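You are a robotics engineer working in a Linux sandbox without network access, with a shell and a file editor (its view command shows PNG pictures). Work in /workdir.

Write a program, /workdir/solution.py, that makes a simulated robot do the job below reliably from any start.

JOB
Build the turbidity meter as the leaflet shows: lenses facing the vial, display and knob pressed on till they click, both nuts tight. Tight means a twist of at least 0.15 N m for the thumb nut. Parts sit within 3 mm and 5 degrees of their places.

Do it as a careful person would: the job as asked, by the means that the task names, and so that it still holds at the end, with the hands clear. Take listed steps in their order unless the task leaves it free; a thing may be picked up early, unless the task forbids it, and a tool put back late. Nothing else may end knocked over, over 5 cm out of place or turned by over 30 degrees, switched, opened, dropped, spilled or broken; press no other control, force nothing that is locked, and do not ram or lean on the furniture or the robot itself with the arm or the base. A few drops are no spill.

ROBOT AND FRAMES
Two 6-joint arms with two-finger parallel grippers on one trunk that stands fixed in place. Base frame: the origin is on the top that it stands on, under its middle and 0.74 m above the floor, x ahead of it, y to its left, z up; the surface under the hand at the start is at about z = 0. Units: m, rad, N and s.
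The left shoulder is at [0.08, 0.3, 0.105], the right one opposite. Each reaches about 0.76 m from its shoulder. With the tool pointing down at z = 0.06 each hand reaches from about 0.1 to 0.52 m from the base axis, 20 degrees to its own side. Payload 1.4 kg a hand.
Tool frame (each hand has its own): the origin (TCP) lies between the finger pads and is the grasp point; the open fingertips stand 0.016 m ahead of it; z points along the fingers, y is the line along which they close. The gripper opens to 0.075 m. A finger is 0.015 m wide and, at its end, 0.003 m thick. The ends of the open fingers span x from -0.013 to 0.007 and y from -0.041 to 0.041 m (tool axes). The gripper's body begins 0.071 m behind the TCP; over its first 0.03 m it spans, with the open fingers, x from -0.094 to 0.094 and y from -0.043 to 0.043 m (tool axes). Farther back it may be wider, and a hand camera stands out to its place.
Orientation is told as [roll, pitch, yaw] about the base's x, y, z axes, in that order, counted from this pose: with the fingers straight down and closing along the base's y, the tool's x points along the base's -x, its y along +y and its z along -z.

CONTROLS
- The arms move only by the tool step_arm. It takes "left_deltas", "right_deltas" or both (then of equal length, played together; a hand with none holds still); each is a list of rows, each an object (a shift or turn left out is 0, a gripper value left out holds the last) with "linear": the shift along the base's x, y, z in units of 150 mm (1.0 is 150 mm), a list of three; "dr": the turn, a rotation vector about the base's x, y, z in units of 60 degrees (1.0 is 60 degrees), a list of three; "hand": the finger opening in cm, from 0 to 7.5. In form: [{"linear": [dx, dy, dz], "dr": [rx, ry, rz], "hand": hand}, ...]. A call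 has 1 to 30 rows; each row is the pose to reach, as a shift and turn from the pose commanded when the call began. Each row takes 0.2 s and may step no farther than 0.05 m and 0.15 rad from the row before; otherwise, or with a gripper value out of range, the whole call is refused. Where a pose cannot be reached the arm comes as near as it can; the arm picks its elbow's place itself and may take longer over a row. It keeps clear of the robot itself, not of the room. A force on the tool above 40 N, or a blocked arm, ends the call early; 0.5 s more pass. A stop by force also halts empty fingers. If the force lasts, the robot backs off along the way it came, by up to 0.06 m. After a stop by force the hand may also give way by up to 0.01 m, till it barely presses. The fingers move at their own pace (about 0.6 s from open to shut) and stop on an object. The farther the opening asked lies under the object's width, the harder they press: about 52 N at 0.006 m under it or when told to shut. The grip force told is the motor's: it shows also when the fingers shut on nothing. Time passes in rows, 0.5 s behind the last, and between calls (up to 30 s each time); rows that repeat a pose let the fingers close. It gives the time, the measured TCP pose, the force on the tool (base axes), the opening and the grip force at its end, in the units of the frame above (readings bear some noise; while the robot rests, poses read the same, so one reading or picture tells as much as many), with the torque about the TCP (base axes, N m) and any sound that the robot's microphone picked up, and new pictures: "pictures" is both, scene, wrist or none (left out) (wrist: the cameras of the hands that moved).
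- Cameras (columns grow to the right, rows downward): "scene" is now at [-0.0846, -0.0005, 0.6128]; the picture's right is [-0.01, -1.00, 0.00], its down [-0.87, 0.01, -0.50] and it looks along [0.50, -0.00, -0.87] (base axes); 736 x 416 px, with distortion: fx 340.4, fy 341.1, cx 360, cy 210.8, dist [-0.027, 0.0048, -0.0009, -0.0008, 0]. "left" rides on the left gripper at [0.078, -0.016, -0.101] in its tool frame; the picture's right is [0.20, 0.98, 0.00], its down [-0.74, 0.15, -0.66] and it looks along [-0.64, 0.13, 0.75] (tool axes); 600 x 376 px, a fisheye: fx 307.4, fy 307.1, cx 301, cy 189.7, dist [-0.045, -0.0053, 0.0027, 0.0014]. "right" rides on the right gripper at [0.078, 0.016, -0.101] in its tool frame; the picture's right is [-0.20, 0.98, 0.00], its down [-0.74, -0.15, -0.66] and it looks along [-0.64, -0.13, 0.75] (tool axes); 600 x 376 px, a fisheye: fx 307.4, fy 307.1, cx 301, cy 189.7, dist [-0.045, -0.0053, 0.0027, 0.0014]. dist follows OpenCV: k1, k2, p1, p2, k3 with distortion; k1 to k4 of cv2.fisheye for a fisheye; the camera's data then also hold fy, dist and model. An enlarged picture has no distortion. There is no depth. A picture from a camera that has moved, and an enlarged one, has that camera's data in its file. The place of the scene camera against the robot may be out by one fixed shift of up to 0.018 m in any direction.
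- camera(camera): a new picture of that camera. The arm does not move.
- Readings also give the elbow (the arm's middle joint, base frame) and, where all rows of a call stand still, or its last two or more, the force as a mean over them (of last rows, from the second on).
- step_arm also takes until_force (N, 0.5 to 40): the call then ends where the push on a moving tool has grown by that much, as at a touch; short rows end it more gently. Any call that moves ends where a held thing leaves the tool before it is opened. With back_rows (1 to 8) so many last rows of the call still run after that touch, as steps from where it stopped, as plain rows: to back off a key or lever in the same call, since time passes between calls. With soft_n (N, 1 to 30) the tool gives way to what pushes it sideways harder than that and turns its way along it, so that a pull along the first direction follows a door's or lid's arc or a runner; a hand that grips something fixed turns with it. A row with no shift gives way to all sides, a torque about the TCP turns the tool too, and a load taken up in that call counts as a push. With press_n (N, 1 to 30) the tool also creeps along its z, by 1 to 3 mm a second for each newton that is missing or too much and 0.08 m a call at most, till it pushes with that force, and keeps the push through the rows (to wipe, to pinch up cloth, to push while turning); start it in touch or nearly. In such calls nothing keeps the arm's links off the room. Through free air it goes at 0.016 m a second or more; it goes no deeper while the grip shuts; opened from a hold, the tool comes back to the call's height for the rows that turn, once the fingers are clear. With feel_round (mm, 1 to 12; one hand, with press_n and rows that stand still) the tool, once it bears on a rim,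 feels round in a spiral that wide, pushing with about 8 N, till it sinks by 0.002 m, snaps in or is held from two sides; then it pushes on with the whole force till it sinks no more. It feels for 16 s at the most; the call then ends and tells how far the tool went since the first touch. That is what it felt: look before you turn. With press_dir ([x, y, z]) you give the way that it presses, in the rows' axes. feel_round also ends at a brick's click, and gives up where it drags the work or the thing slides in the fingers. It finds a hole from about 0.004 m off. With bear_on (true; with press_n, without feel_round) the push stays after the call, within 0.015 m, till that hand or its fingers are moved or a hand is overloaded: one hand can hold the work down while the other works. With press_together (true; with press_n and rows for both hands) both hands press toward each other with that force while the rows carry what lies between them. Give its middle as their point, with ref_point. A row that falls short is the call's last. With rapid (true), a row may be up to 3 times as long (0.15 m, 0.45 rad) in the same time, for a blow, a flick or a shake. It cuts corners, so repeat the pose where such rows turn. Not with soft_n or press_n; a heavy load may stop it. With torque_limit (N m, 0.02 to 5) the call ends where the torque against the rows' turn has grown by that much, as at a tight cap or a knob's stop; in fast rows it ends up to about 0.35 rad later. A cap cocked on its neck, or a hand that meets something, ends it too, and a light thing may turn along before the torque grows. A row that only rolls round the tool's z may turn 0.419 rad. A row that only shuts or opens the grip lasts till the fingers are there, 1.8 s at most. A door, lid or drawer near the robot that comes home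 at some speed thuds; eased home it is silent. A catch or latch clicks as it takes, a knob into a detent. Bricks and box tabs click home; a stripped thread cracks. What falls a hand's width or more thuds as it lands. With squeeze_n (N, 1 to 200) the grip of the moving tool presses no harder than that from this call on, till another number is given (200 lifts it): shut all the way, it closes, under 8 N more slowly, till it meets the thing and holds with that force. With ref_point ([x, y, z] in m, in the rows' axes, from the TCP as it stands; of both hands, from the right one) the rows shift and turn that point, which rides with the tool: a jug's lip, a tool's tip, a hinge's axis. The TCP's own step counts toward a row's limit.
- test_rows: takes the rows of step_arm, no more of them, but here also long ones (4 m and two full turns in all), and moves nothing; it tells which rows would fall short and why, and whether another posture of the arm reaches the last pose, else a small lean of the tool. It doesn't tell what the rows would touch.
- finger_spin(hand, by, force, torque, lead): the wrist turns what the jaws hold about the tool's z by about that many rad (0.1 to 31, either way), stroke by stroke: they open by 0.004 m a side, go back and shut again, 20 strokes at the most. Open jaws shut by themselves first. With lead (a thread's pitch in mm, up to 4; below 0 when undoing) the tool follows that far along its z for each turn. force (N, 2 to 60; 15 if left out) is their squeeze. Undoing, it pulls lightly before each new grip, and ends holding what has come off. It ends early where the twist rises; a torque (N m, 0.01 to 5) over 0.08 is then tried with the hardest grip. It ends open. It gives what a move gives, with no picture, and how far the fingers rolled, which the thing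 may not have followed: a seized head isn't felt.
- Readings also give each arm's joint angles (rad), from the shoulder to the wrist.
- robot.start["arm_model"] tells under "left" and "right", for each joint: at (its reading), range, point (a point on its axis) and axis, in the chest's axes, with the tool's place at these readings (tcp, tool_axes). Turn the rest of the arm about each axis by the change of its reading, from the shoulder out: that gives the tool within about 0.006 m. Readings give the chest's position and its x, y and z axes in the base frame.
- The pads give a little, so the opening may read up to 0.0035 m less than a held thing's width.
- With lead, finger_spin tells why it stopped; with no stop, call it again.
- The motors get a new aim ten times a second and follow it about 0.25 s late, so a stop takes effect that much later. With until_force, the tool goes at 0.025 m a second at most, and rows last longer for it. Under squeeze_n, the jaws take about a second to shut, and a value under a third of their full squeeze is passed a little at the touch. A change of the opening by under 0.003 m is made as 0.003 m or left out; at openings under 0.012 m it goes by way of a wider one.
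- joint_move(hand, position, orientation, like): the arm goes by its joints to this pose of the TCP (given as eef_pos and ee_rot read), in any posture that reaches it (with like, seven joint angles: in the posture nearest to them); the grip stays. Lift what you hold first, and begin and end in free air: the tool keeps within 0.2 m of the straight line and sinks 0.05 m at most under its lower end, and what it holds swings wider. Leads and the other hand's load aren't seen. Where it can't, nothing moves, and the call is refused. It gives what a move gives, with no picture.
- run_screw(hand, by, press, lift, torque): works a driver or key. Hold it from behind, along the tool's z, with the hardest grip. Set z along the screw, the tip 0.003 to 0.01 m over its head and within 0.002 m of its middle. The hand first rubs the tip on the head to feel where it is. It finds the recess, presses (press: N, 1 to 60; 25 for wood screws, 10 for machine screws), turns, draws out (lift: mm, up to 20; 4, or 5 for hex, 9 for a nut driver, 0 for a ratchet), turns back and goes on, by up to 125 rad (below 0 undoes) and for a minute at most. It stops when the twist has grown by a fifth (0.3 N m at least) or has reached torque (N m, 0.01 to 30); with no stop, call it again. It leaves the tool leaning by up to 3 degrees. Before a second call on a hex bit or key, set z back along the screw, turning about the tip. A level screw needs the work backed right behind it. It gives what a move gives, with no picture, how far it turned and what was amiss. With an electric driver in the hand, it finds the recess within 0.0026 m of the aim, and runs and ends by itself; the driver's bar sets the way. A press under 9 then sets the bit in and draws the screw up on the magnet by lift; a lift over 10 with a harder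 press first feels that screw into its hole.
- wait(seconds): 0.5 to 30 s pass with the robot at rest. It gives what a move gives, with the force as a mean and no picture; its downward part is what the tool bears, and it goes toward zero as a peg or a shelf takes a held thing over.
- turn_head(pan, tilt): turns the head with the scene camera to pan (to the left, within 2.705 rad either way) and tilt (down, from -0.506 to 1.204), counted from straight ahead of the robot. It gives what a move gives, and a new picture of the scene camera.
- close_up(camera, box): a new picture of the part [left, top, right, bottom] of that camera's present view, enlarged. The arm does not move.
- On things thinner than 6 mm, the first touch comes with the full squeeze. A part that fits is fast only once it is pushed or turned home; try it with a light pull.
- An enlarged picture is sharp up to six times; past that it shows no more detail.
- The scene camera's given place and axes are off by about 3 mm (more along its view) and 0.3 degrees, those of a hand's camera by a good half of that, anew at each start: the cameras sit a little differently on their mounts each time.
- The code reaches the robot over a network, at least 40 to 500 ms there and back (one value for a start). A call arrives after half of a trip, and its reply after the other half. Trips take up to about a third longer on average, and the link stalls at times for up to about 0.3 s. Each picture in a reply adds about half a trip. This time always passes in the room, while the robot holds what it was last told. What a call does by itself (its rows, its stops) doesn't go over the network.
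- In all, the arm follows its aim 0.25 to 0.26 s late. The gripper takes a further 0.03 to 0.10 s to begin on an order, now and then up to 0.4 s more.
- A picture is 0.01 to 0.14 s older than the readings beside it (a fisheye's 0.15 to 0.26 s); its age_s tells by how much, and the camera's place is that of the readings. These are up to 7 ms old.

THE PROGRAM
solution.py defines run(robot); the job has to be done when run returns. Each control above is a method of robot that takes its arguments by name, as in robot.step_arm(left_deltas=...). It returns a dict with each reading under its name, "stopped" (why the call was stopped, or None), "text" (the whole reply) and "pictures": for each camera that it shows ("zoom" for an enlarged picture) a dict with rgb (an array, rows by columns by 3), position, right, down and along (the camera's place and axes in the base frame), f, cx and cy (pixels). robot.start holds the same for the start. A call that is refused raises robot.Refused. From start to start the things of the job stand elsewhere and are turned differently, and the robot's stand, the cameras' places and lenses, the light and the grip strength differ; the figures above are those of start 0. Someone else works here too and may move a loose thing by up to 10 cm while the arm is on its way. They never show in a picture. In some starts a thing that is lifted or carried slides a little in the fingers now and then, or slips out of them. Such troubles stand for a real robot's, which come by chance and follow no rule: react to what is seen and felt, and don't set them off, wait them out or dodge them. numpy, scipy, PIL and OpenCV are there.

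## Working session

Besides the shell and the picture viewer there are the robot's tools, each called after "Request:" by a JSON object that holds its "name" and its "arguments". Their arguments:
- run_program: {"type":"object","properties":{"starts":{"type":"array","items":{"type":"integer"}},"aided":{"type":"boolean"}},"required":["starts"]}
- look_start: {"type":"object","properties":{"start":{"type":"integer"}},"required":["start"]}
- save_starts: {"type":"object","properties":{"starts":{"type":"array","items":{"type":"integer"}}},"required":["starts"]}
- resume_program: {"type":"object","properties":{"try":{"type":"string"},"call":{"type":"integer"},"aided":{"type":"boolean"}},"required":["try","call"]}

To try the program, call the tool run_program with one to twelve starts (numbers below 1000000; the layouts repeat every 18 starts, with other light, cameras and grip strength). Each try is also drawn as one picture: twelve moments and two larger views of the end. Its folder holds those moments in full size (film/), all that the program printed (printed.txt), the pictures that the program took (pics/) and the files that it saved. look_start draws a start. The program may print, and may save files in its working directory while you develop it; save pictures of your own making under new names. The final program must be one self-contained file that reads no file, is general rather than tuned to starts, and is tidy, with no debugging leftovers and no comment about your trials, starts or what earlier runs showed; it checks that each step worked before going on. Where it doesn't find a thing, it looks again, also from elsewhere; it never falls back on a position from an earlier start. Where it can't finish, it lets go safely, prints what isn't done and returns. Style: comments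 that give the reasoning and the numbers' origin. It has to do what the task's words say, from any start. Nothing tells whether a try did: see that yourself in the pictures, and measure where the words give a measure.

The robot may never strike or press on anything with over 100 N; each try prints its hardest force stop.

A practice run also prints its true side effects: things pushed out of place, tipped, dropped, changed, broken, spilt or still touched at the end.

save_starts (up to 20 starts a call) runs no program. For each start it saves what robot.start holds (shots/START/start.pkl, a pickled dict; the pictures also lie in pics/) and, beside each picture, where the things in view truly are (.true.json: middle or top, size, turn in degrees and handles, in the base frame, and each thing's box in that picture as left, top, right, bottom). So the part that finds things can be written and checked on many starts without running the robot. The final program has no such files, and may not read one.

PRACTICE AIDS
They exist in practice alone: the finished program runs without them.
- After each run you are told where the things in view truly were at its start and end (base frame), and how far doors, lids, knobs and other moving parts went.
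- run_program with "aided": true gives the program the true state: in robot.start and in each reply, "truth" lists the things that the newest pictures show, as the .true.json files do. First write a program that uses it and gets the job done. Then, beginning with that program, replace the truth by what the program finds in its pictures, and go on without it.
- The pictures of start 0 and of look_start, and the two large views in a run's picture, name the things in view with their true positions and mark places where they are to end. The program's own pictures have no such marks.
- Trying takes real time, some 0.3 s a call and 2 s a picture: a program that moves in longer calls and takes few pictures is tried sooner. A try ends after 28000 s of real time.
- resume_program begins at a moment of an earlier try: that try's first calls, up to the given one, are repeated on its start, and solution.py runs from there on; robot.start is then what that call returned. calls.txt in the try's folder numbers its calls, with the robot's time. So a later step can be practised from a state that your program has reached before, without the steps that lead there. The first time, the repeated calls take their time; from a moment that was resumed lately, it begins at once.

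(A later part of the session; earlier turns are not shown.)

```bash
cd /workdir; ls; wc -l src/*.py; cat src/a_*.py src/b_*.py
```

```text
__pycache__
dev
pics
runs
shots
solution.py
src
start0
  158 src/a_geometry.py
  196 src/b_solids.py
  151 src/c_parts.py
  161 src/d_fitting.py
  296 src/e_arms.py
  158 src/fa_bench.py
   87 src/fb_colours.py
  274 src/g_planning.py
  185 src/h_handling.py
  407 src/i_building.py
 2073 total
import itertools
import re

import cv2
import numpy as np
from scipy.ndimage import gaussian_filter
from scipy.spatial import ConvexHull
from scipy.spatial.transform import Rotation

cv2.setNumThreads(1)

# ----------------------------------------------------------------------------
# Geometry. Lengths are in mm and poses are 4 x 4 matrices. A small change of a
# pose is a 6-vector: a shift, and a turn about the pose's own origin, both in
# the parent's axes.
# ----------------------------------------------------------------------------

DEG = np.pi / 180
EYE = np.eye(4)
UP = np.array([0.0, 0.0, 1.0])


def pose(xyz=(0, 0, 0), turn=(0, 0, 0)):
    T = np.eye(4)
    T[:3, :3] = cv2.Rodrigues(np.array(turn, float))[0]
    T[:3, 3] = xyz
    return T


def upright(x=0.0, y=0.0, z=0.0, yaw=0.0):
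    return pose((x, y, z), (0, 0, yaw))


def inverse(T):
    out = np.eye(4)
    out[:3, :3] = T[:3, :3].T
    out[:3, 3] = -T[:3, :3].T @ T[:3, 3]
    return out


def apply(T, points):
    return np.asarray(points, float) @ T[:3, :3].T + T[:3, 3]


def changed(T, change):
    out = pose(T[:3, 3] + change[:3], change[3:])
    out[:3, :3] = out[:3, :3] @ T[:3, :3]
    return out


def difference(A, B):
    """The change that takes pose B to pose A."""
    turn = Rotation.from_matrix(A[:3, :3] @ B[:3, :3].T).as_rotvec()
    return np.r_[A[:3, 3] - B[:3, 3], turn]


def raised(T, height):
    return upright(z=height) @ T


def yaw_of(T):
    return np.arctan2(T[1, 0] - T[0, 1], T[0, 0] + T[1, 1])


def tilt_of(T):
    return np.arccos(np.clip(T[2, 2], -1, 1))


def wrap(angle):
    return (angle + np.pi) % (2 * np.pi) - np.pi


def norm(v):
    return np.linalg.norm(v, axis=-1)


def unit(v):
    return v / (norm(v)[..., None] + 1e-12)


def dot(a, b):
    return (a * b).sum(-1)


def skew(v):
    return np.array([[0, -v[2], v[1]], [v[2], 0, -v[0]], [-v[1], v[0], 0]])


def spread(shift, turn, axes=EYE):
    """Covariance of a pose from its deviations (mm, degrees) along the given axes."""
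    S = np.kron(np.eye(2), axes[:3, :3]) * np.r_[np.ones(3) * shift, np.ones(3) * turn * DEG]
    return S @ S.T


def camera_pose(data):
    T = np.eye(4)
    axes = np.array([data['right'], data['down'], data['along']], float).T
    T[:3, :3] = Rotation.from_matrix(axes).as_matrix()
    T[:3, 3] = 1000 * np.array(data['position'])
    return T


class Picture:
    """One picture with its lens; T is the camera's pose in the frame that is measured in."""

    def __init__(self, data, T):
        self.T = T
        self.rgb = np.asarray(data['rgb'])
        self.f = np.array([data['f'], data.get('fy', data['f'])])
        # Pixel centres lie half a pixel inside the picture's corner.
        self.centre = np.array([data['cx'], data['cy']]) - 0.5
        self.model = data.get('model')
        self.dist = data.get('dist')
        self.size = np.array(self.rgb.shape[1::-1])
        self.pyramid = {}

    @property
    def eye(self):
        return self.T[:3, 3]

    def project(self, points):
        q = (points - self.eye) @ self.T[:3, :3]
        if self.model == 'fisheye':
            r = norm(q[..., :2])[..., None] + 1e-9
            a = np.minimum(np.arctan2(r, q[..., 2:]), 1.5)
            x = q[..., :2] / r * a * np.polyval(np.r_[self.dist[::-1], 1], a * a)
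        else:
            x = q[..., :2] / np.maximum(q[..., 2:], 1.0)
            if self.model:
                k1, k2, p1, p2 = self.dist[:4]
                r2 = np.minimum(dot(x, x), 4.0)[..., None]
                p = np.array([p2, p1])
                x = x * (1 + k1 * r2 + k2 * r2 * r2 + 2 * dot(x, p)[..., None]) + r2 * p
        return x * self.f + self.centre

    def shows(self, pixels, margin=2):
        return np.all((pixels > margin) & (pixels < self.size - 1 - margin), -1)

    def pixel_size(self, point):
        return norm(point - self.eye) / self.f[0]

    def box_round(self, points, margin=4):
        """The close_up box that holds these points."""
        pixels = self.project(np.asarray(points))
        low = np.clip(pixels.min(0) - margin, 0, self.size - 20)
        high = np.clip(pixels.max(0) + margin, low + 20, self.size)
        return [int(v) for v in np.r_[low, high]]

    def colours(self, pixels, level=0):
        """Colours at these (rows, columns, 2) pixels, the picture halved `level` times."""
        if level not in self.pyramid:
            image = cv2.GaussianBlur(self.rgb.astype(np.float32), (0, 0), 0.7)
            for _ in range(level):
                image = cv2.pyrDown(image)
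            self.pyramid[level] = image
        at = (pixels / 2 ** level).astype(np.float32)
        return cv2.remap(self.pyramid[level], at, None, cv2.INTER_LINEAR,
                         borderMode=cv2.BORDER_REPLICATE)


# ----------------------------------------------------------------------------
# Solid models. A part is a few convex solids with holes. Rays cast at them tell
# which edges a camera sees and which colours to expect on either side.
# ----------------------------------------------------------------------------

DARK = 12.0  # added to grey levels before the logarithm, to keep grain in black parts small
TABLE = np.log(np.array([200.0, 162.0, 120.0]) + DARK)


class Solid:
    """`paint` is the colour of an upward face and of a wall, by a table of colour TABLE."""

    def __init__(self, paint, fillet=0.0, holes=(), traced=True):
        self.paint = np.log(np.array(paint, float) + DARK)
        self.fillet, self.holes, self.traced = fillet, holes, traced

    def hit(self, origin, rays):
        """Distance along each ray (inf for a miss) and the colour met there."""
        near, far, flat = self.span(origin, rays)
        colour = self.paint[1 - flat]
        for hole in self.holes:
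            enter, leave, _ = hole.span(origin, rays)
            through = (enter - 0.05 <= near) & (near < leave)
            near = np.where(through, leave, near)
            colour[through] = hole.paint[1]
        return np.where((near < far - 1e-3) & (near > 0), near, np.inf), colour


class Prism(Solid):
    """The convex hull of some corners."""

    def __init__(self, corners, paint, **more):
        super().__init__(paint, **more)
        self.corners = np.array(corners, float)
        planes = ConvexHull(self.corners).equations
        self.planes = planes[np.unique(planes.round(5), axis=0, return_index=True)[1]]

    def span(self, origin, rays):
        slope = rays @ self.planes[:, :3].T + 1e-12
        t = -(self.planes[:, :3] @ origin + self.planes[:, 3]) / slope
        enter = np.where(slope < 0, t, -np.inf)
        near, far = enter.max(1), np.where(slope > 0, t, np.inf).min(1)
        return np.where(near < far, near, np.inf), far, self.planes[enter.argmax(1), 2] > 0.7

    def distance(self, points):
        return (points @ self.planes[:, :3].T + self.planes[:, 3]).max(1)

    def edges(self, step):
        on = np.abs(self.corners @ self.planes[:, :3].T + self.planes[:, 3]) < 1e-3
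        for i, j in itertools.combinations(range(len(self.corners)), 2):
            faces = self.planes[on[i] & on[j], :3]
            A, B = self.corners[i], self.corners[j]
            if len(faces) == 2 and norm(B - A) > 1.0:
                n = max(1, round(norm(B - A) / step))
                # Corners are rounded, so the samples keep away from them.
                share = (np.arange(n) + 1) / (n + 1)
                yield A + np.outer(share, B - A), unit(B - A), faces[0], faces[1], self.fillet, 0


class Cylinder(Solid):
    """Stands on the origin of the frame T."""

    def __init__(self, T, radius, height, paint, **more):
        super().__init__(paint, **more)
        self.T, self.radius, self.height = T, radius, height
        self.corners = apply(T, [(radius * np.cos(a), radius * np.sin(a), z)
                                 for a in np.arange(8) * np.pi / 4 for z in (0, height)])

    def span(self, origin, rays):
        o, d = (origin - self.T[:3, 3]) @ self.T[:3, :3], rays @ self.T[:3, :3] + 1e-12
        a, b = dot(d[:, :2], d[:, :2]), d[:, :2] @ o[:2]
        square = b * b - a * (o[:2] @ o[:2] - self.radius ** 2)
        root = np.sqrt(np.maximum(square, 0))
        low, high = -o[2] / d[:, 2], (self.height - o[2]) / d[:, 2]
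        cap, wall = np.minimum(low, high), (-b - root) / a
        near, far = np.maximum(cap, wall), np.minimum(np.maximum(low, high), (root - b) / a)
        return np.where((square > 0) & (near < far), near, np.inf), far, cap > wall

    def distance(self, points):
        q = (points - self.T[:3, 3]) @ self.T[:3, :3]
        return np.maximum(norm(q[:, :2]) - self.radius, np.maximum(-q[:, 2], q[:, 2] - self.height))

    def edges(self, step):
        R = self.T[:3, :3]
        count = max(12, round(2 * np.pi * self.radius / step))
        angles = np.arange(count) * 2 * np.pi / count
        out = np.stack([np.cos(angles), np.sin(angles), 0 * angles], 1) @ R.T
        for z, side in ((self.height, 1), (0, -1)):
            rim = self.T[:3, 3] + z * R[:, 2] + self.radius * out
            yield rim, np.cross(R[:, 2], out), side * R[:, 2], out, self.fillet, 0
        # The wall is four upright edges, each rounded with the whole radius.
        n = int(self.height / step)
        axis = self.T[:3, 3] + np.outer((np.arange(n) + 1) / (n + 1) * self.height, R[:, 2])
        for i, j in itertools.product((1, -1), repeat=2):
            a, b = i * R[:, 0], j * R[:, 1]
            yield axis + self.radius * (a + b), R[:, 2], a, b, self.radius, 1


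def box(x, y, length, width, z0, z1, paint, **more):
    corners = itertools.product((x - length / 2, x + length / 2),
                                (y - width / 2, y + width / 2), (z0, z1))
    return Prism(list(corners), paint, **more)


def disc(x, y, diameter, z0, z1, paint, **more):
    return Cylinder(upright(x, y, z0), diameter / 2, z1 - z0, paint, **more)


class Shape:
    """The solids of one part, with points every `step` mm along their edges. A pale one, of
    glass or white and often in shade, may be lighter or darker than what lies behind it."""

    def __init__(self, solids, step, pale=False):
        self.solids, self.pale = solids, pale
        # The share of its edges that a true match shows at the least; bare wood gives up to 0.25.
        self.sure = 0.35 if pale else 0.5
        self.corners = np.vstack([s.corners for s in solids])
        self.low, self.high = self.corners.min(0), self.corners.max(0)
        self.middle = (self.low + self.high) / 2
        self.reach = norm(self.corners - self.middle).max() + 1
        rows = [np.hstack([np.broadcast_to(column, (len(edge[0]), np.shape(column)[-1]))
                           for column in edge[:4] + ([edge[4]], [edge[5]], [piece is not solid])])
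                for solid in solids for piece in (solid, *solid.holes) if piece.traced
                for edge in piece.edges(step)]
        self.samples = np.vstack(rows) if rows else np.zeros((0, 15))

    def edges_from(self, eye):
        """Per sample: the sharp edge, where its rounding shows, its way, if it faces the eye, how
        vague it is (on a rounded crease, the light decides where it appears), and if it is pale."""
        sharp, along, a, b = (self.samples[:, i:i + 3] for i in (0, 3, 6, 9))
        fillet, wall, hollow = self.samples[:, 12:13], *(self.samples[:, 13:].T > 0)
        core = sharp - fillet * (a + b)
        sight = eye - core
        sight -= dot(sight, along)[:, None] * along
        # The ray that grazes a rounding touches it a little toward the eye.
        graze = fillet / norm(sight)[:, None]
        sight = unit(sight)
        fa, fb = dot(a, sight)[:, None], dot(b, sight)[:, None]
        outline = fa * fb < 0
        normal = np.where(outline, unit(np.abs(fb) * a + np.abs(fa) * b) + graze * sight, a + b)
        shown = core + fillet * unit(normal)
        facing = outline[:, 0] | (~wall & (hollow | (fa[:, 0] > 0)))
        vague = np.where(outline, 0, 0.5 * fillet)[:, 0]
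        return np.where(wall[:, None], shown, sharp), shown, along, facing, vague, np.full(len(a), self.pale)


def cast(things, eye, rays):
    """Distance and colour that each ray meets among (shape, pose) pairs; else the table's."""
    depth, colour = np.full(len(rays), np.inf), np.tile(TABLE, (len(rays), 1))
    for shape, T in unpacked(things):
        origin, local = (eye - T[:3, 3]) @ T[:3, :3], rays @ T[:3, :3]
        to_middle = shape.middle - origin
        near = np.flatnonzero(to_middle @ to_middle - (local @ to_middle) ** 2 < shape.reach ** 2)
        for solid in shape.solids if len(near) else ():
            t, paint = solid.hit(origin, local[near])
            first = t < depth[near]
            depth[near[first]], colour[near[first]] = t[first], paint[first]
    return depth, colour


class Group:
    """Several (shape, pose) pairs that move as one; it serves wherever a Shape does."""

    def __init__(self, members):
        self.members = members
        self.corners = np.vstack([apply(T, shape.corners) for shape, T in members] or [np.zeros(3)])
        self.middle = (self.corners.min(0) + self.corners.max(0)) / 2
        self.reach = norm(self.corners - self.middle).max() + 1

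    def edges_from(self, eye):
        parts = []
        for shape, T in self.members:
            sharp, shown, along, *rest = shape.edges_from(apply(inverse(T), eye))
            parts.append((apply(T, sharp), apply(T, shown), along @ T[:3, :3].T, *rest))
        return [np.concatenate(column) for column in zip(*parts)]


def unpacked(things):
    for shape, T in things:
        if isinstance(shape, Group):
            yield from unpacked((member, T @ place) for member, place in shape.members)
        else:
            yield shape, T


def clearance(points, things, far=40.0):
    """The least distance from these points to the things, or `far` if that is less."""
    least = far
    for shape, T in unpacked(things):
        local = (points - T[:3, 3]) @ T[:3, :3]
        local = local[np.all((local > shape.low - least) & (local < shape.high + least), 1)]
        if len(local):
            least = max(0.0, min(least, *(solid.distance(local).min() for solid in shape.solids)))
    return least
```

```bash
cd /workdir; cat src/c_*.py src/d_*.py
```

```text
# ----------------------------------------------------------------------------
# The meter's parts, measured in close-ups. Each stands on its origin, with its
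# axes as they lie in the finished meter (front: -y).
# ----------------------------------------------------------------------------

BLACK = ((64, 59, 57), (44, 38, 33))
PIT = ((18, 16, 14),) * 2
WHITE = ((250, 234, 215), (180, 156, 134))
RED = ((215, 70, 58), (166, 60, 45))
GREEN = ((73, 150, 85), (58, 100, 50))
BLUE = ((64, 110, 180), (58, 74, 115))
GREY = ((160, 150, 148), (100, 92, 88))
STEEL = ((165, 148, 130), (110, 102, 90))
BRASS = ((167, 116, 33), (150, 95, 30))
ORANGE = ((245, 126, 46), (180, 95, 45))
GOLD = ((235, 190, 65),) * 2
NAVY = ((70, 88, 140), (62, 64, 92))


def mark(x, y, length, width, z, paint):
    return box(x, y, length, width, z, z + 0.05, paint)


def chassis_solids():
    def rim(x, length, width, wall, top, paint):
        return box(x, 0, length + 2 * wall, width + 2 * wall, 12, top, paint, fillet=0.5,
                   holes=[box(x, 0, length, width, 12, top, paint)])
    return [box(0, 0, 204, 60, 0, 12, GREY, fillet=1.0), box(0, -30, 100, 0.1, 2, 11, (BLACK[1],) * 2),
            rim(-48, 59, 47, 2, 16.5, GREY), rim(18, 61, 45, 2, 16.5, GREY),
            rim(68, 25.2, 43.2, 1.8, 19.2, BLACK),
            *(mark(68, y, 8, 5, 12, GOLD) for y in (-12, 12)),
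            *(disc(x, 0, 6, 12, 64, STEEL, fillet=1.2) for x in (-91, 91))]


def block_solids():
    holes = [disc(0, -6, 26.6, 3, 19, PIT), box(0, 15.03, 21.15, 9.1, 3, 19, PIT),
             *(box(x, -6, 9.1, 21.15, 3, 19, PIT) for x in (-21.07, 21.07))]
    return [box(0, 0, 58, 46, 0, 19, BLACK, fillet=0.55, holes=holes),
            mark(-21.07, -19.9, 7.33, 4.12, 19, RED), mark(21.07, -19.9, 7.33, 4.12, 19, GREEN),
            mark(-15.65, 15.02, 7.23, 7.23, 19, BLUE)]


def card_solids(paint, glass):
    face = pose((0, -4.05, 22.9), (np.pi / 2, 0, 0))
    arrow = [(x, y, z) for x, y in ((-4.1, 2.27), (4.1, 2.27), (0, -3.33)) for z in (33, 33.05)]
    return [box(0, 0, 20, 8.1, 0, 33, paint, fillet=1.55), Prism(arrow, WHITE),
            Cylinder(face, 7.03, 0.05, ((200, 175, 152),) * 2), Cylinder(face, 4.2, 0.1, (glass,) * 2)]


def board_solids():
    return [box(0, 0, 60, 44, 0, 7, ((215, 200, 178), (190, 172, 158)), fillet=0.7),
            mark(0, 0, 58.5, 42.5, 7, ((42, 94, 54),) * 2),
            box(-10, 0, 30, 14, 7, 19.7, BLACK, fillet=0.5),
            box(-10, 0, 22, 1, 19.7, 26, BRASS, traced=False),
            box(19.5, 0, 13, 13, 7, 17.5, (STEEL[0], (28, 72, 35)), fillet=0.3),
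            disc(19.5, 0, 9.1, 17.5, 39.5, STEEL), disc(19.5, 0, 6, 39.5, 49, STEEL, fillet=1.0),
            box(-15, 14.5, 9.8, 6.9, 7, 9.5, BLACK), box(-14, -14.5, 15.8, 6.8, 7, 9.5, BLACK),
            disc(18, -14, 6, 7, 14.6, NAVY)]


def display_solids():
    return [box(0, 0, 33.8, 29.8, 0, 6.8, BLACK, fillet=0.5), box(0, 0, 34, 30, 6.8, 14, NAVY, fillet=0.95),
            mark(0, 3.48, 31.1, 20.1, 14, ((191, 196, 150),) * 2), mark(0, -11.05, 26.15, 4.17, 14, GOLD)]


def cover_solids():
    cut = (WHITE[1], (130, 115, 100))
    holes = [disc(-91, 0, 7.7, 36, 39, cut), disc(91, 0, 7.7, 36, 39, cut), disc(37.5, 0, 11.15, 36, 39, cut),
             box(8, 0, 35, 31, 36, 39, cut), disc(-48, -6, 26.7, 36, 39, cut)]
    return [box(0, 0, 204, 60, 36, 39, WHITE, fillet=1.0, holes=holes),
            box(0, 0, 204, 60, 0, 36, ((90, 72, 52), WHITE[1]), fillet=1.0),
            disc(-48, -6, 33, 39, 46, BLACK, fillet=0.5, holes=[disc(-48, -6, 27.5, 39, 46, (BLACK[1],) * 2)]),
            box(0, -30, 198, 0.1, 24, 30, NAVY)]


def nut_solids():
    return [disc(0, 0, 23.9, 7.8, 18, BRASS, fillet=0.4, holes=[disc(0, 0, 6.6, 7.8, 18, ((55, 27, 2),) * 2)]),
            disc(0, 0, 15, 0, 7.8, BRASS, traced=False)]


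SHAPES = {
    'chassis': Shape(chassis_solids(), 3),
    'block': Shape(block_solids(), 1.5),
    'lamp': Shape(card_solids(RED, (207, 180, 125)), 1.2),
    'beam': Shape(card_solids(GREEN, (80, 64, 48)), 1.2),
    'scatter': Shape(card_solids(BLUE, (80, 64, 48)), 1.2),
    'board': Shape(board_solids(), 1.5),
    'battery': Shape([box(0, 0, 24, 42, 0, 22, ORANGE, fillet=1.4)], 1.5),
    'display': Shape(display_solids(), 1.5),
    'cover': Shape(cover_solids(), 3, pale=True),
    'nut': Shape(nut_solids(), 1),
    'knob': Shape([disc(0, 0, 18.9, 0, 17, BLACK, fillet=1.6), disc(0, 0, 12.85, 17, 17.05, RED)], 1),
    'vial': Shape([disc(0, 0, 24.2, 0, 51, ((164, 135, 101),) * 2),
                   disc(0, 0, 24.8, 51, 62, ((233, 219, 204), (212, 186, 162)), fillet=0.7)], 1.2, pale=True),
    'hood': Shape([disc(0, 0, 40, 0, 34, BLACK, fillet=1.5)], 1.5),
}
PIN = Shape([disc(0, 0, 6, -16, 0, STEEL, fillet=1.1)], 0.6)  # the end of a stud or of the knob's shaft
# An A3 sheet on a stand, leaning back along its x; the origin is the middle of its foot.
LEAFLET = Shape([Prism([(x, y, z) for x, z in ((0, 0), (140, 265), (193, 0)) for y in (-210, 210)],
                       ((225, 210, 195),) * 2)], 6)


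class Seat:
    """Where a part belongs: its `places` on the `carrier`. On its way down it meets a tight fit at
    each of the heights `gates` over them; from the height `free` on it clears everything. Left
    alone, it comes to rest at the height `rest`."""

    def __init__(self, carrier, places, gates, free=0, rest=0):
        self.carrier, self.places, self.gates, self.rest = carrier, places, gates, rest
        self.free = max(gates[0], free)


SEATS = {
    'block': Seat('chassis', [upright(-48, 0, 12)], [4.5]),
    'lamp': Seat('block', [upright(-21.07, -6, 3, np.pi / 2)], [16]),
    'beam': Seat('block', [upright(21.07, -6, 3, -np.pi / 2)], [16]),
    'scatter': Seat('block', [upright(0, 15.03, 3)], [16]),
    'battery': Seat('chassis', [upright(68, 0, 12), upright(68, 0, 12, np.pi)], [7.2]),
    'board': Seat('chassis', [upright(18, 0, 12)], [4.5]),
    'display': Seat('board', [upright(-10, 0, 19.7)], [6.3], rest=3),
    'cover': Seat('chassis', [upright(0, 0, 12)], [16], free=52),
    'nut': Seat('chassis', [upright(-91, 0, 51), upright(91, 0, 51)], [13], rest=6),
    'vial': Seat('block', [upright(0, -6, 3)], [43, 16]),
    'knob': Seat('board', [upright(19.5, 0, 40)], [9], rest=3),
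    'hood': Seat('cover', [upright(-48, -6, 39)], [7], free=26),
}
# The leaflet's steps 2 to 9; step 1 is the bare chassis.
STEPS = ('block', 'lamp', 'beam', 'scatter', 'battery', 'board', 'display', 'cover', 'nut', 'nut',
         'vial', 'knob', 'hood')
ROUND = ('nut', 'knob', 'vial', 'hood')
CLICKING = ('display', 'knob')


def finger_shape(side):
    """A finger whose pad lies in the plane y = 0 of the tool; rows are z, front, back, pad, two widths."""
    sections = [[(x, side * y, z) for x, y in ((front, pad), (back, pad), (front, thick), (back, thin))]
                for z, front, back, pad, thick, thin in (
                    (16, 4.1, -3.7, 0.3, 2.2, 2.2), (13, 6.9, -6.8, 0.3, 2.6, 2.6),
                    (2, 6.9, -16.7, 0.3, 4.5, 3.3), (-16, 6.9, -30.3, 0.8, 8.0, 3.8),
                    (-56, 6.9, -71, 2.8, 25.2, 5.8))]
    paint = ((62, 52, 48),) * 2
    return Shape([Prism(sum(sections[:4], []), paint), Prism(sum(sections[3:], []), paint)], 1.5)


FINGERS = {side: finger_shape(side) for side in (1, -1)}


def fingers_at(opening):
    return Group([(shape, upright(y=side * opening / 2)) for side, shape in FINGERS.items()])


# ----------------------------------------------------------------------------
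# Fitting a model's edges to pictures.
# ----------------------------------------------------------------------------

class Edges:
    """The edge points of a shape that one picture should show, and the colour step at each."""

    def __init__(self, picture, shape, T, others, grain, most=260):
        self.picture, self.middle = picture, shape.middle
        sharp, shown, along, facing, vague, pale = shape.edges_from(apply(inverse(T), picture.eye))
        keep = np.flatnonzero(facing & picture.shows(picture.project(apply(T, shown))))
        keep = keep[thinned(len(keep), 2 * most)]
        sight = apply(T, sharp[keep]) - picture.eye
        across = unit(np.cross(sight, along[keep] @ T[:3, :3].T))
        aside = max(0.3, 0.6 * grain) * across
        rays = unit(np.vstack([sight, sight + aside, sight - aside]))
        depth, colour = cast([(shape, T), *others], picture.eye, rays)
        depth, colour = depth.reshape(3, -1), colour.reshape(3, -1, 3)
        step = colour[1] - colour[2]
        # Seen: nothing stands before it, on at least one side. Steps under 15 % are no use.
        clear = depth > norm(sight) - 0.7
        seen = np.flatnonzero((clear[0] | (clear[1] & clear[2])) & ((norm(step) > 0.25) | pale[keep]))
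        seen = seen[thinned(len(seen), most)]
        self.index = keep[seen]
        self.points, self.vague, self.pale, step = shown[self.index], vague[self.index], pale[self.index], step[seen]
        # Shade and shine change brightness more than hue, so brightness counts half.
        self.way = unit(step - 0.5 * step.mean(1, keepdims=True))
        self.size = np.where(self.pale, 0.35, np.minimum(dot(step, self.way), 1.5))
        placed, along = apply(T, self.points), along[self.index] @ T[:3, :3].T
        self.pixels = picture.project(placed)
        self.along = unit(picture.project(placed + 0.1 * along) - self.pixels)
        self.normal = self.along[:, ::-1] * [1, -1]
        side = dot(picture.project(placed + 0.1 * across[seen]) - self.pixels, self.normal)
        self.normal *= np.sign(side)[:, None]

    def along_way(self, steps):
        """How much of these (points, places, 3) colour steps is of the expected sort."""
        return np.where(self.pale[:, None], norm(steps), dot(steps, self.way[:, None]))

    def trace(self, level, reach):
        """Find the peaks of the expected colour step within `reach` pixels across each edge."""
        self.scale = 2 ** level
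        across = np.arange(-reach - 2, reach + 3) * self.scale
        line = self.pixels[:, None] + across[:, None] * self.normal[:, None]
        profile = sum(self.picture.colours(line + k * self.scale * self.along[:, None], level)
                      for k in (-1.5, 0, 1.5)) / 3
        slope = self.along_way((profile[:, 2:] - profile[:, :-2]) / (profile.mean(1, keepdims=True) + DARK))
        left, mid, right = slope[:, :-2], slope[:, 1:-1], slope[:, 2:]
        peak = (mid >= left) & (mid > right) & (mid > FAINTEST) & self.picture.shows(line[:, 2:-2], 0)
        shift = 0.5 * (right - left) / np.maximum(2 * mid - left - right, 1e-6)
        self.peaks = across[2:-2] + np.clip(shift, -0.5, 0.5) * self.scale
        # A step counts fully from about a third of the expected size on.
        self.strength = peak * np.tanh(mid / (0.2 * self.size)[:, None])

    def match(self, T, width, swell=0.0):
        """Per point: the way to the likeliest peak, its weight, and the effect on it of the pose
        and of the share by which the shape swells."""
        outward = (self.points - self.middle) @ T[:3, :3].T
        placed = apply(T, self.points) + swell * outward
        pixels = self.picture.project(placed)
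        gap = self.peaks - dot(pixels - self.pixels, self.normal)[:, None]
        weight = self.strength * np.exp(-0.5 * (gap / width[:, None]) ** 2)
        best = (np.arange(len(gap)), weight.argmax(1))
        slope = np.stack([dot(self.picture.project(placed + 0.1 * axis) - pixels, self.normal) / 0.1
                          for axis in np.eye(3)], 1)
        return gap[best], weight[best], np.c_[slope, np.cross(placed - T[:3, 3], slope), dot(slope, outward)]


FAINTEST = 0.035  # a step of the logarithm over two pixels that stands clear of the grain


def thinned(count, most):
    return np.linspace(0, count - 1, min(count, most)).round().astype(int)


def level_for(picture, point, grain):
    """How often to halve a picture so that a pixel at that point covers about `grain` mm."""
    return int(np.clip(np.round(np.log2(grain / picture.pixel_size(point))), 0, 4))


class Fit:
    """A fitted pose, its covariance, and the share of edges found."""

    def __init__(self, T, covariance, quality, count):
        self.T, self.covariance = T, covariance
        self.quality, self.count = quality, count


def refine(pictures, shape, start, prior, covariance, others=(), grains=(1.0, 0.4, 0.15)):
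    """Draw a shape's edges onto the pictures' edges, from coarse to fine."""
    # Blur and glare make a thing look a tenth of a millimetre larger or smaller. So its size is
    # an unknown, too; else a small part would seem to tell its distance too well.
    T, swell, belief = start, 0.0, np.pad(np.linalg.inv(covariance), (0, 1))
    belief[6, 6] = (0.001 + 0.1 / shape.reach) ** -2
    for grain in grains:
        middle, sets = apply(T, shape.middle), []
        for picture in pictures:
            level = level_for(picture, middle, grain)
            size = picture.pixel_size(middle)
            edges = Edges(picture, shape, T, others, size * 2 ** level)
            if len(edges.points):
                edges.trace(level, 5)
                # Flutes and roundings leave edges 0.12 mm off the model, however sharp the picture.
                edges.noise = np.maximum(0.5 * edges.scale, np.hypot(0.12, edges.vague) / size)
                sets.append(edges)
        count = sum(len(edges.points) for edges in sets)
        if count < 12:
            return Fit(start, covariance, 0.0, count)
        for width in (5.0, 3.5, 2.5, 2.0):
            information, pull, found = np.zeros((7, 7)), np.zeros(7), 0.0
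            for edges in sets:
                gap, weight, J = edges.match(T, width * edges.noise, swell)
                found += weight.sum()
                # Neighbours err alike: a picture counts as 25 independent points at most.
                weight = weight * min(1.0, 25 / len(gap)) / edges.noise ** 2
                information += J.T @ (J * weight[:, None])
                pull += J.T @ (weight * gap)
            step = np.linalg.solve(information + belief, pull + belief @ np.r_[difference(prior, T), -swell])
            T, swell = changed(T, step[:6]), swell + step[6]
    return Fit(T, np.linalg.inv(information + belief)[:6, :6], found / count, count)


def sweep(picture, shape, T, others, grain, reach, axes):
    """Score all shifts of up to `reach` mm along two axes; returns the best few (score, pose)."""
    middle = apply(T, shape.middle)
    level = level_for(picture, middle, grain)
    grain = picture.pixel_size(middle) * 2 ** level
    edges = Edges(picture, shape, T, others, grain, most=120)
    if len(edges.points) < 12:
        return []
    ticks = np.arange(-int(reach / grain / 1.4), int(reach / grain / 1.4) + 1) * grain * 1.4
    shifts = (ticks[:, None, None] * axes[0] + ticks[:, None] * axes[1]).reshape(-1, 3)
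    placed = apply(T, edges.points)
    moves = np.stack([(picture.project(placed + 5 * axis) - picture.project(placed - 5 * axis)) / 10
                      for axis in np.eye(3)], 1)
    pixels = edges.pixels[:, None] + shifts @ moves
    across = 1.2 * 2 ** level * edges.normal[:, None]
    ratio = (picture.colours(pixels + across, level) + DARK) / (
        picture.colours(pixels - across, level) + DARK)
    step = edges.along_way(np.log(ratio))
    score = np.tanh(np.maximum(step, 0) / (0.3 * edges.size)[:, None]).mean(0)
    grid = score.reshape(len(ticks), -1).astype(np.float32)
    tops = np.flatnonzero(grid >= cv2.dilate(grid, np.ones((3, 3))))
    return [(score[i], changed(T, np.r_[shifts[i], 0, 0, 0]))
            for i in tops[np.argsort(-score[tops])[:3]]]


def locate(pictures, shape, prior, covariance, others=(), reach=0.0, yaws=(0.0,), up=UP):
    """Search `reach` mm round the prior, across `up`, at these turns; then refine the best."""
    grain = float(np.clip(shape.reach / 30, 0.5, 1.3))
    first = unit(np.cross(up, np.eye(3)[np.argmin(np.abs(up))]))
    starts = [found for yaw in yaws if reach for found in sweep(
        pictures[0], shape, changed(prior, np.r_[0, 0, 0, yaw * up]), others, grain, reach,
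        (first, np.cross(up, first)))]
    starts.sort(key=lambda found: -found[0])
    starts = [T for score, T in starts[:3] if score > 0.8 * starts[0][0]] or [prior]
    fits = [refine(pictures, shape, T, prior, covariance, others, (grain, grain / 2)) for T in starts]
    best = max(fits, key=lambda fit: fit.quality)
    return refine(pictures, shape, best.T, prior, covariance, others, (0.25, 0.12))
```

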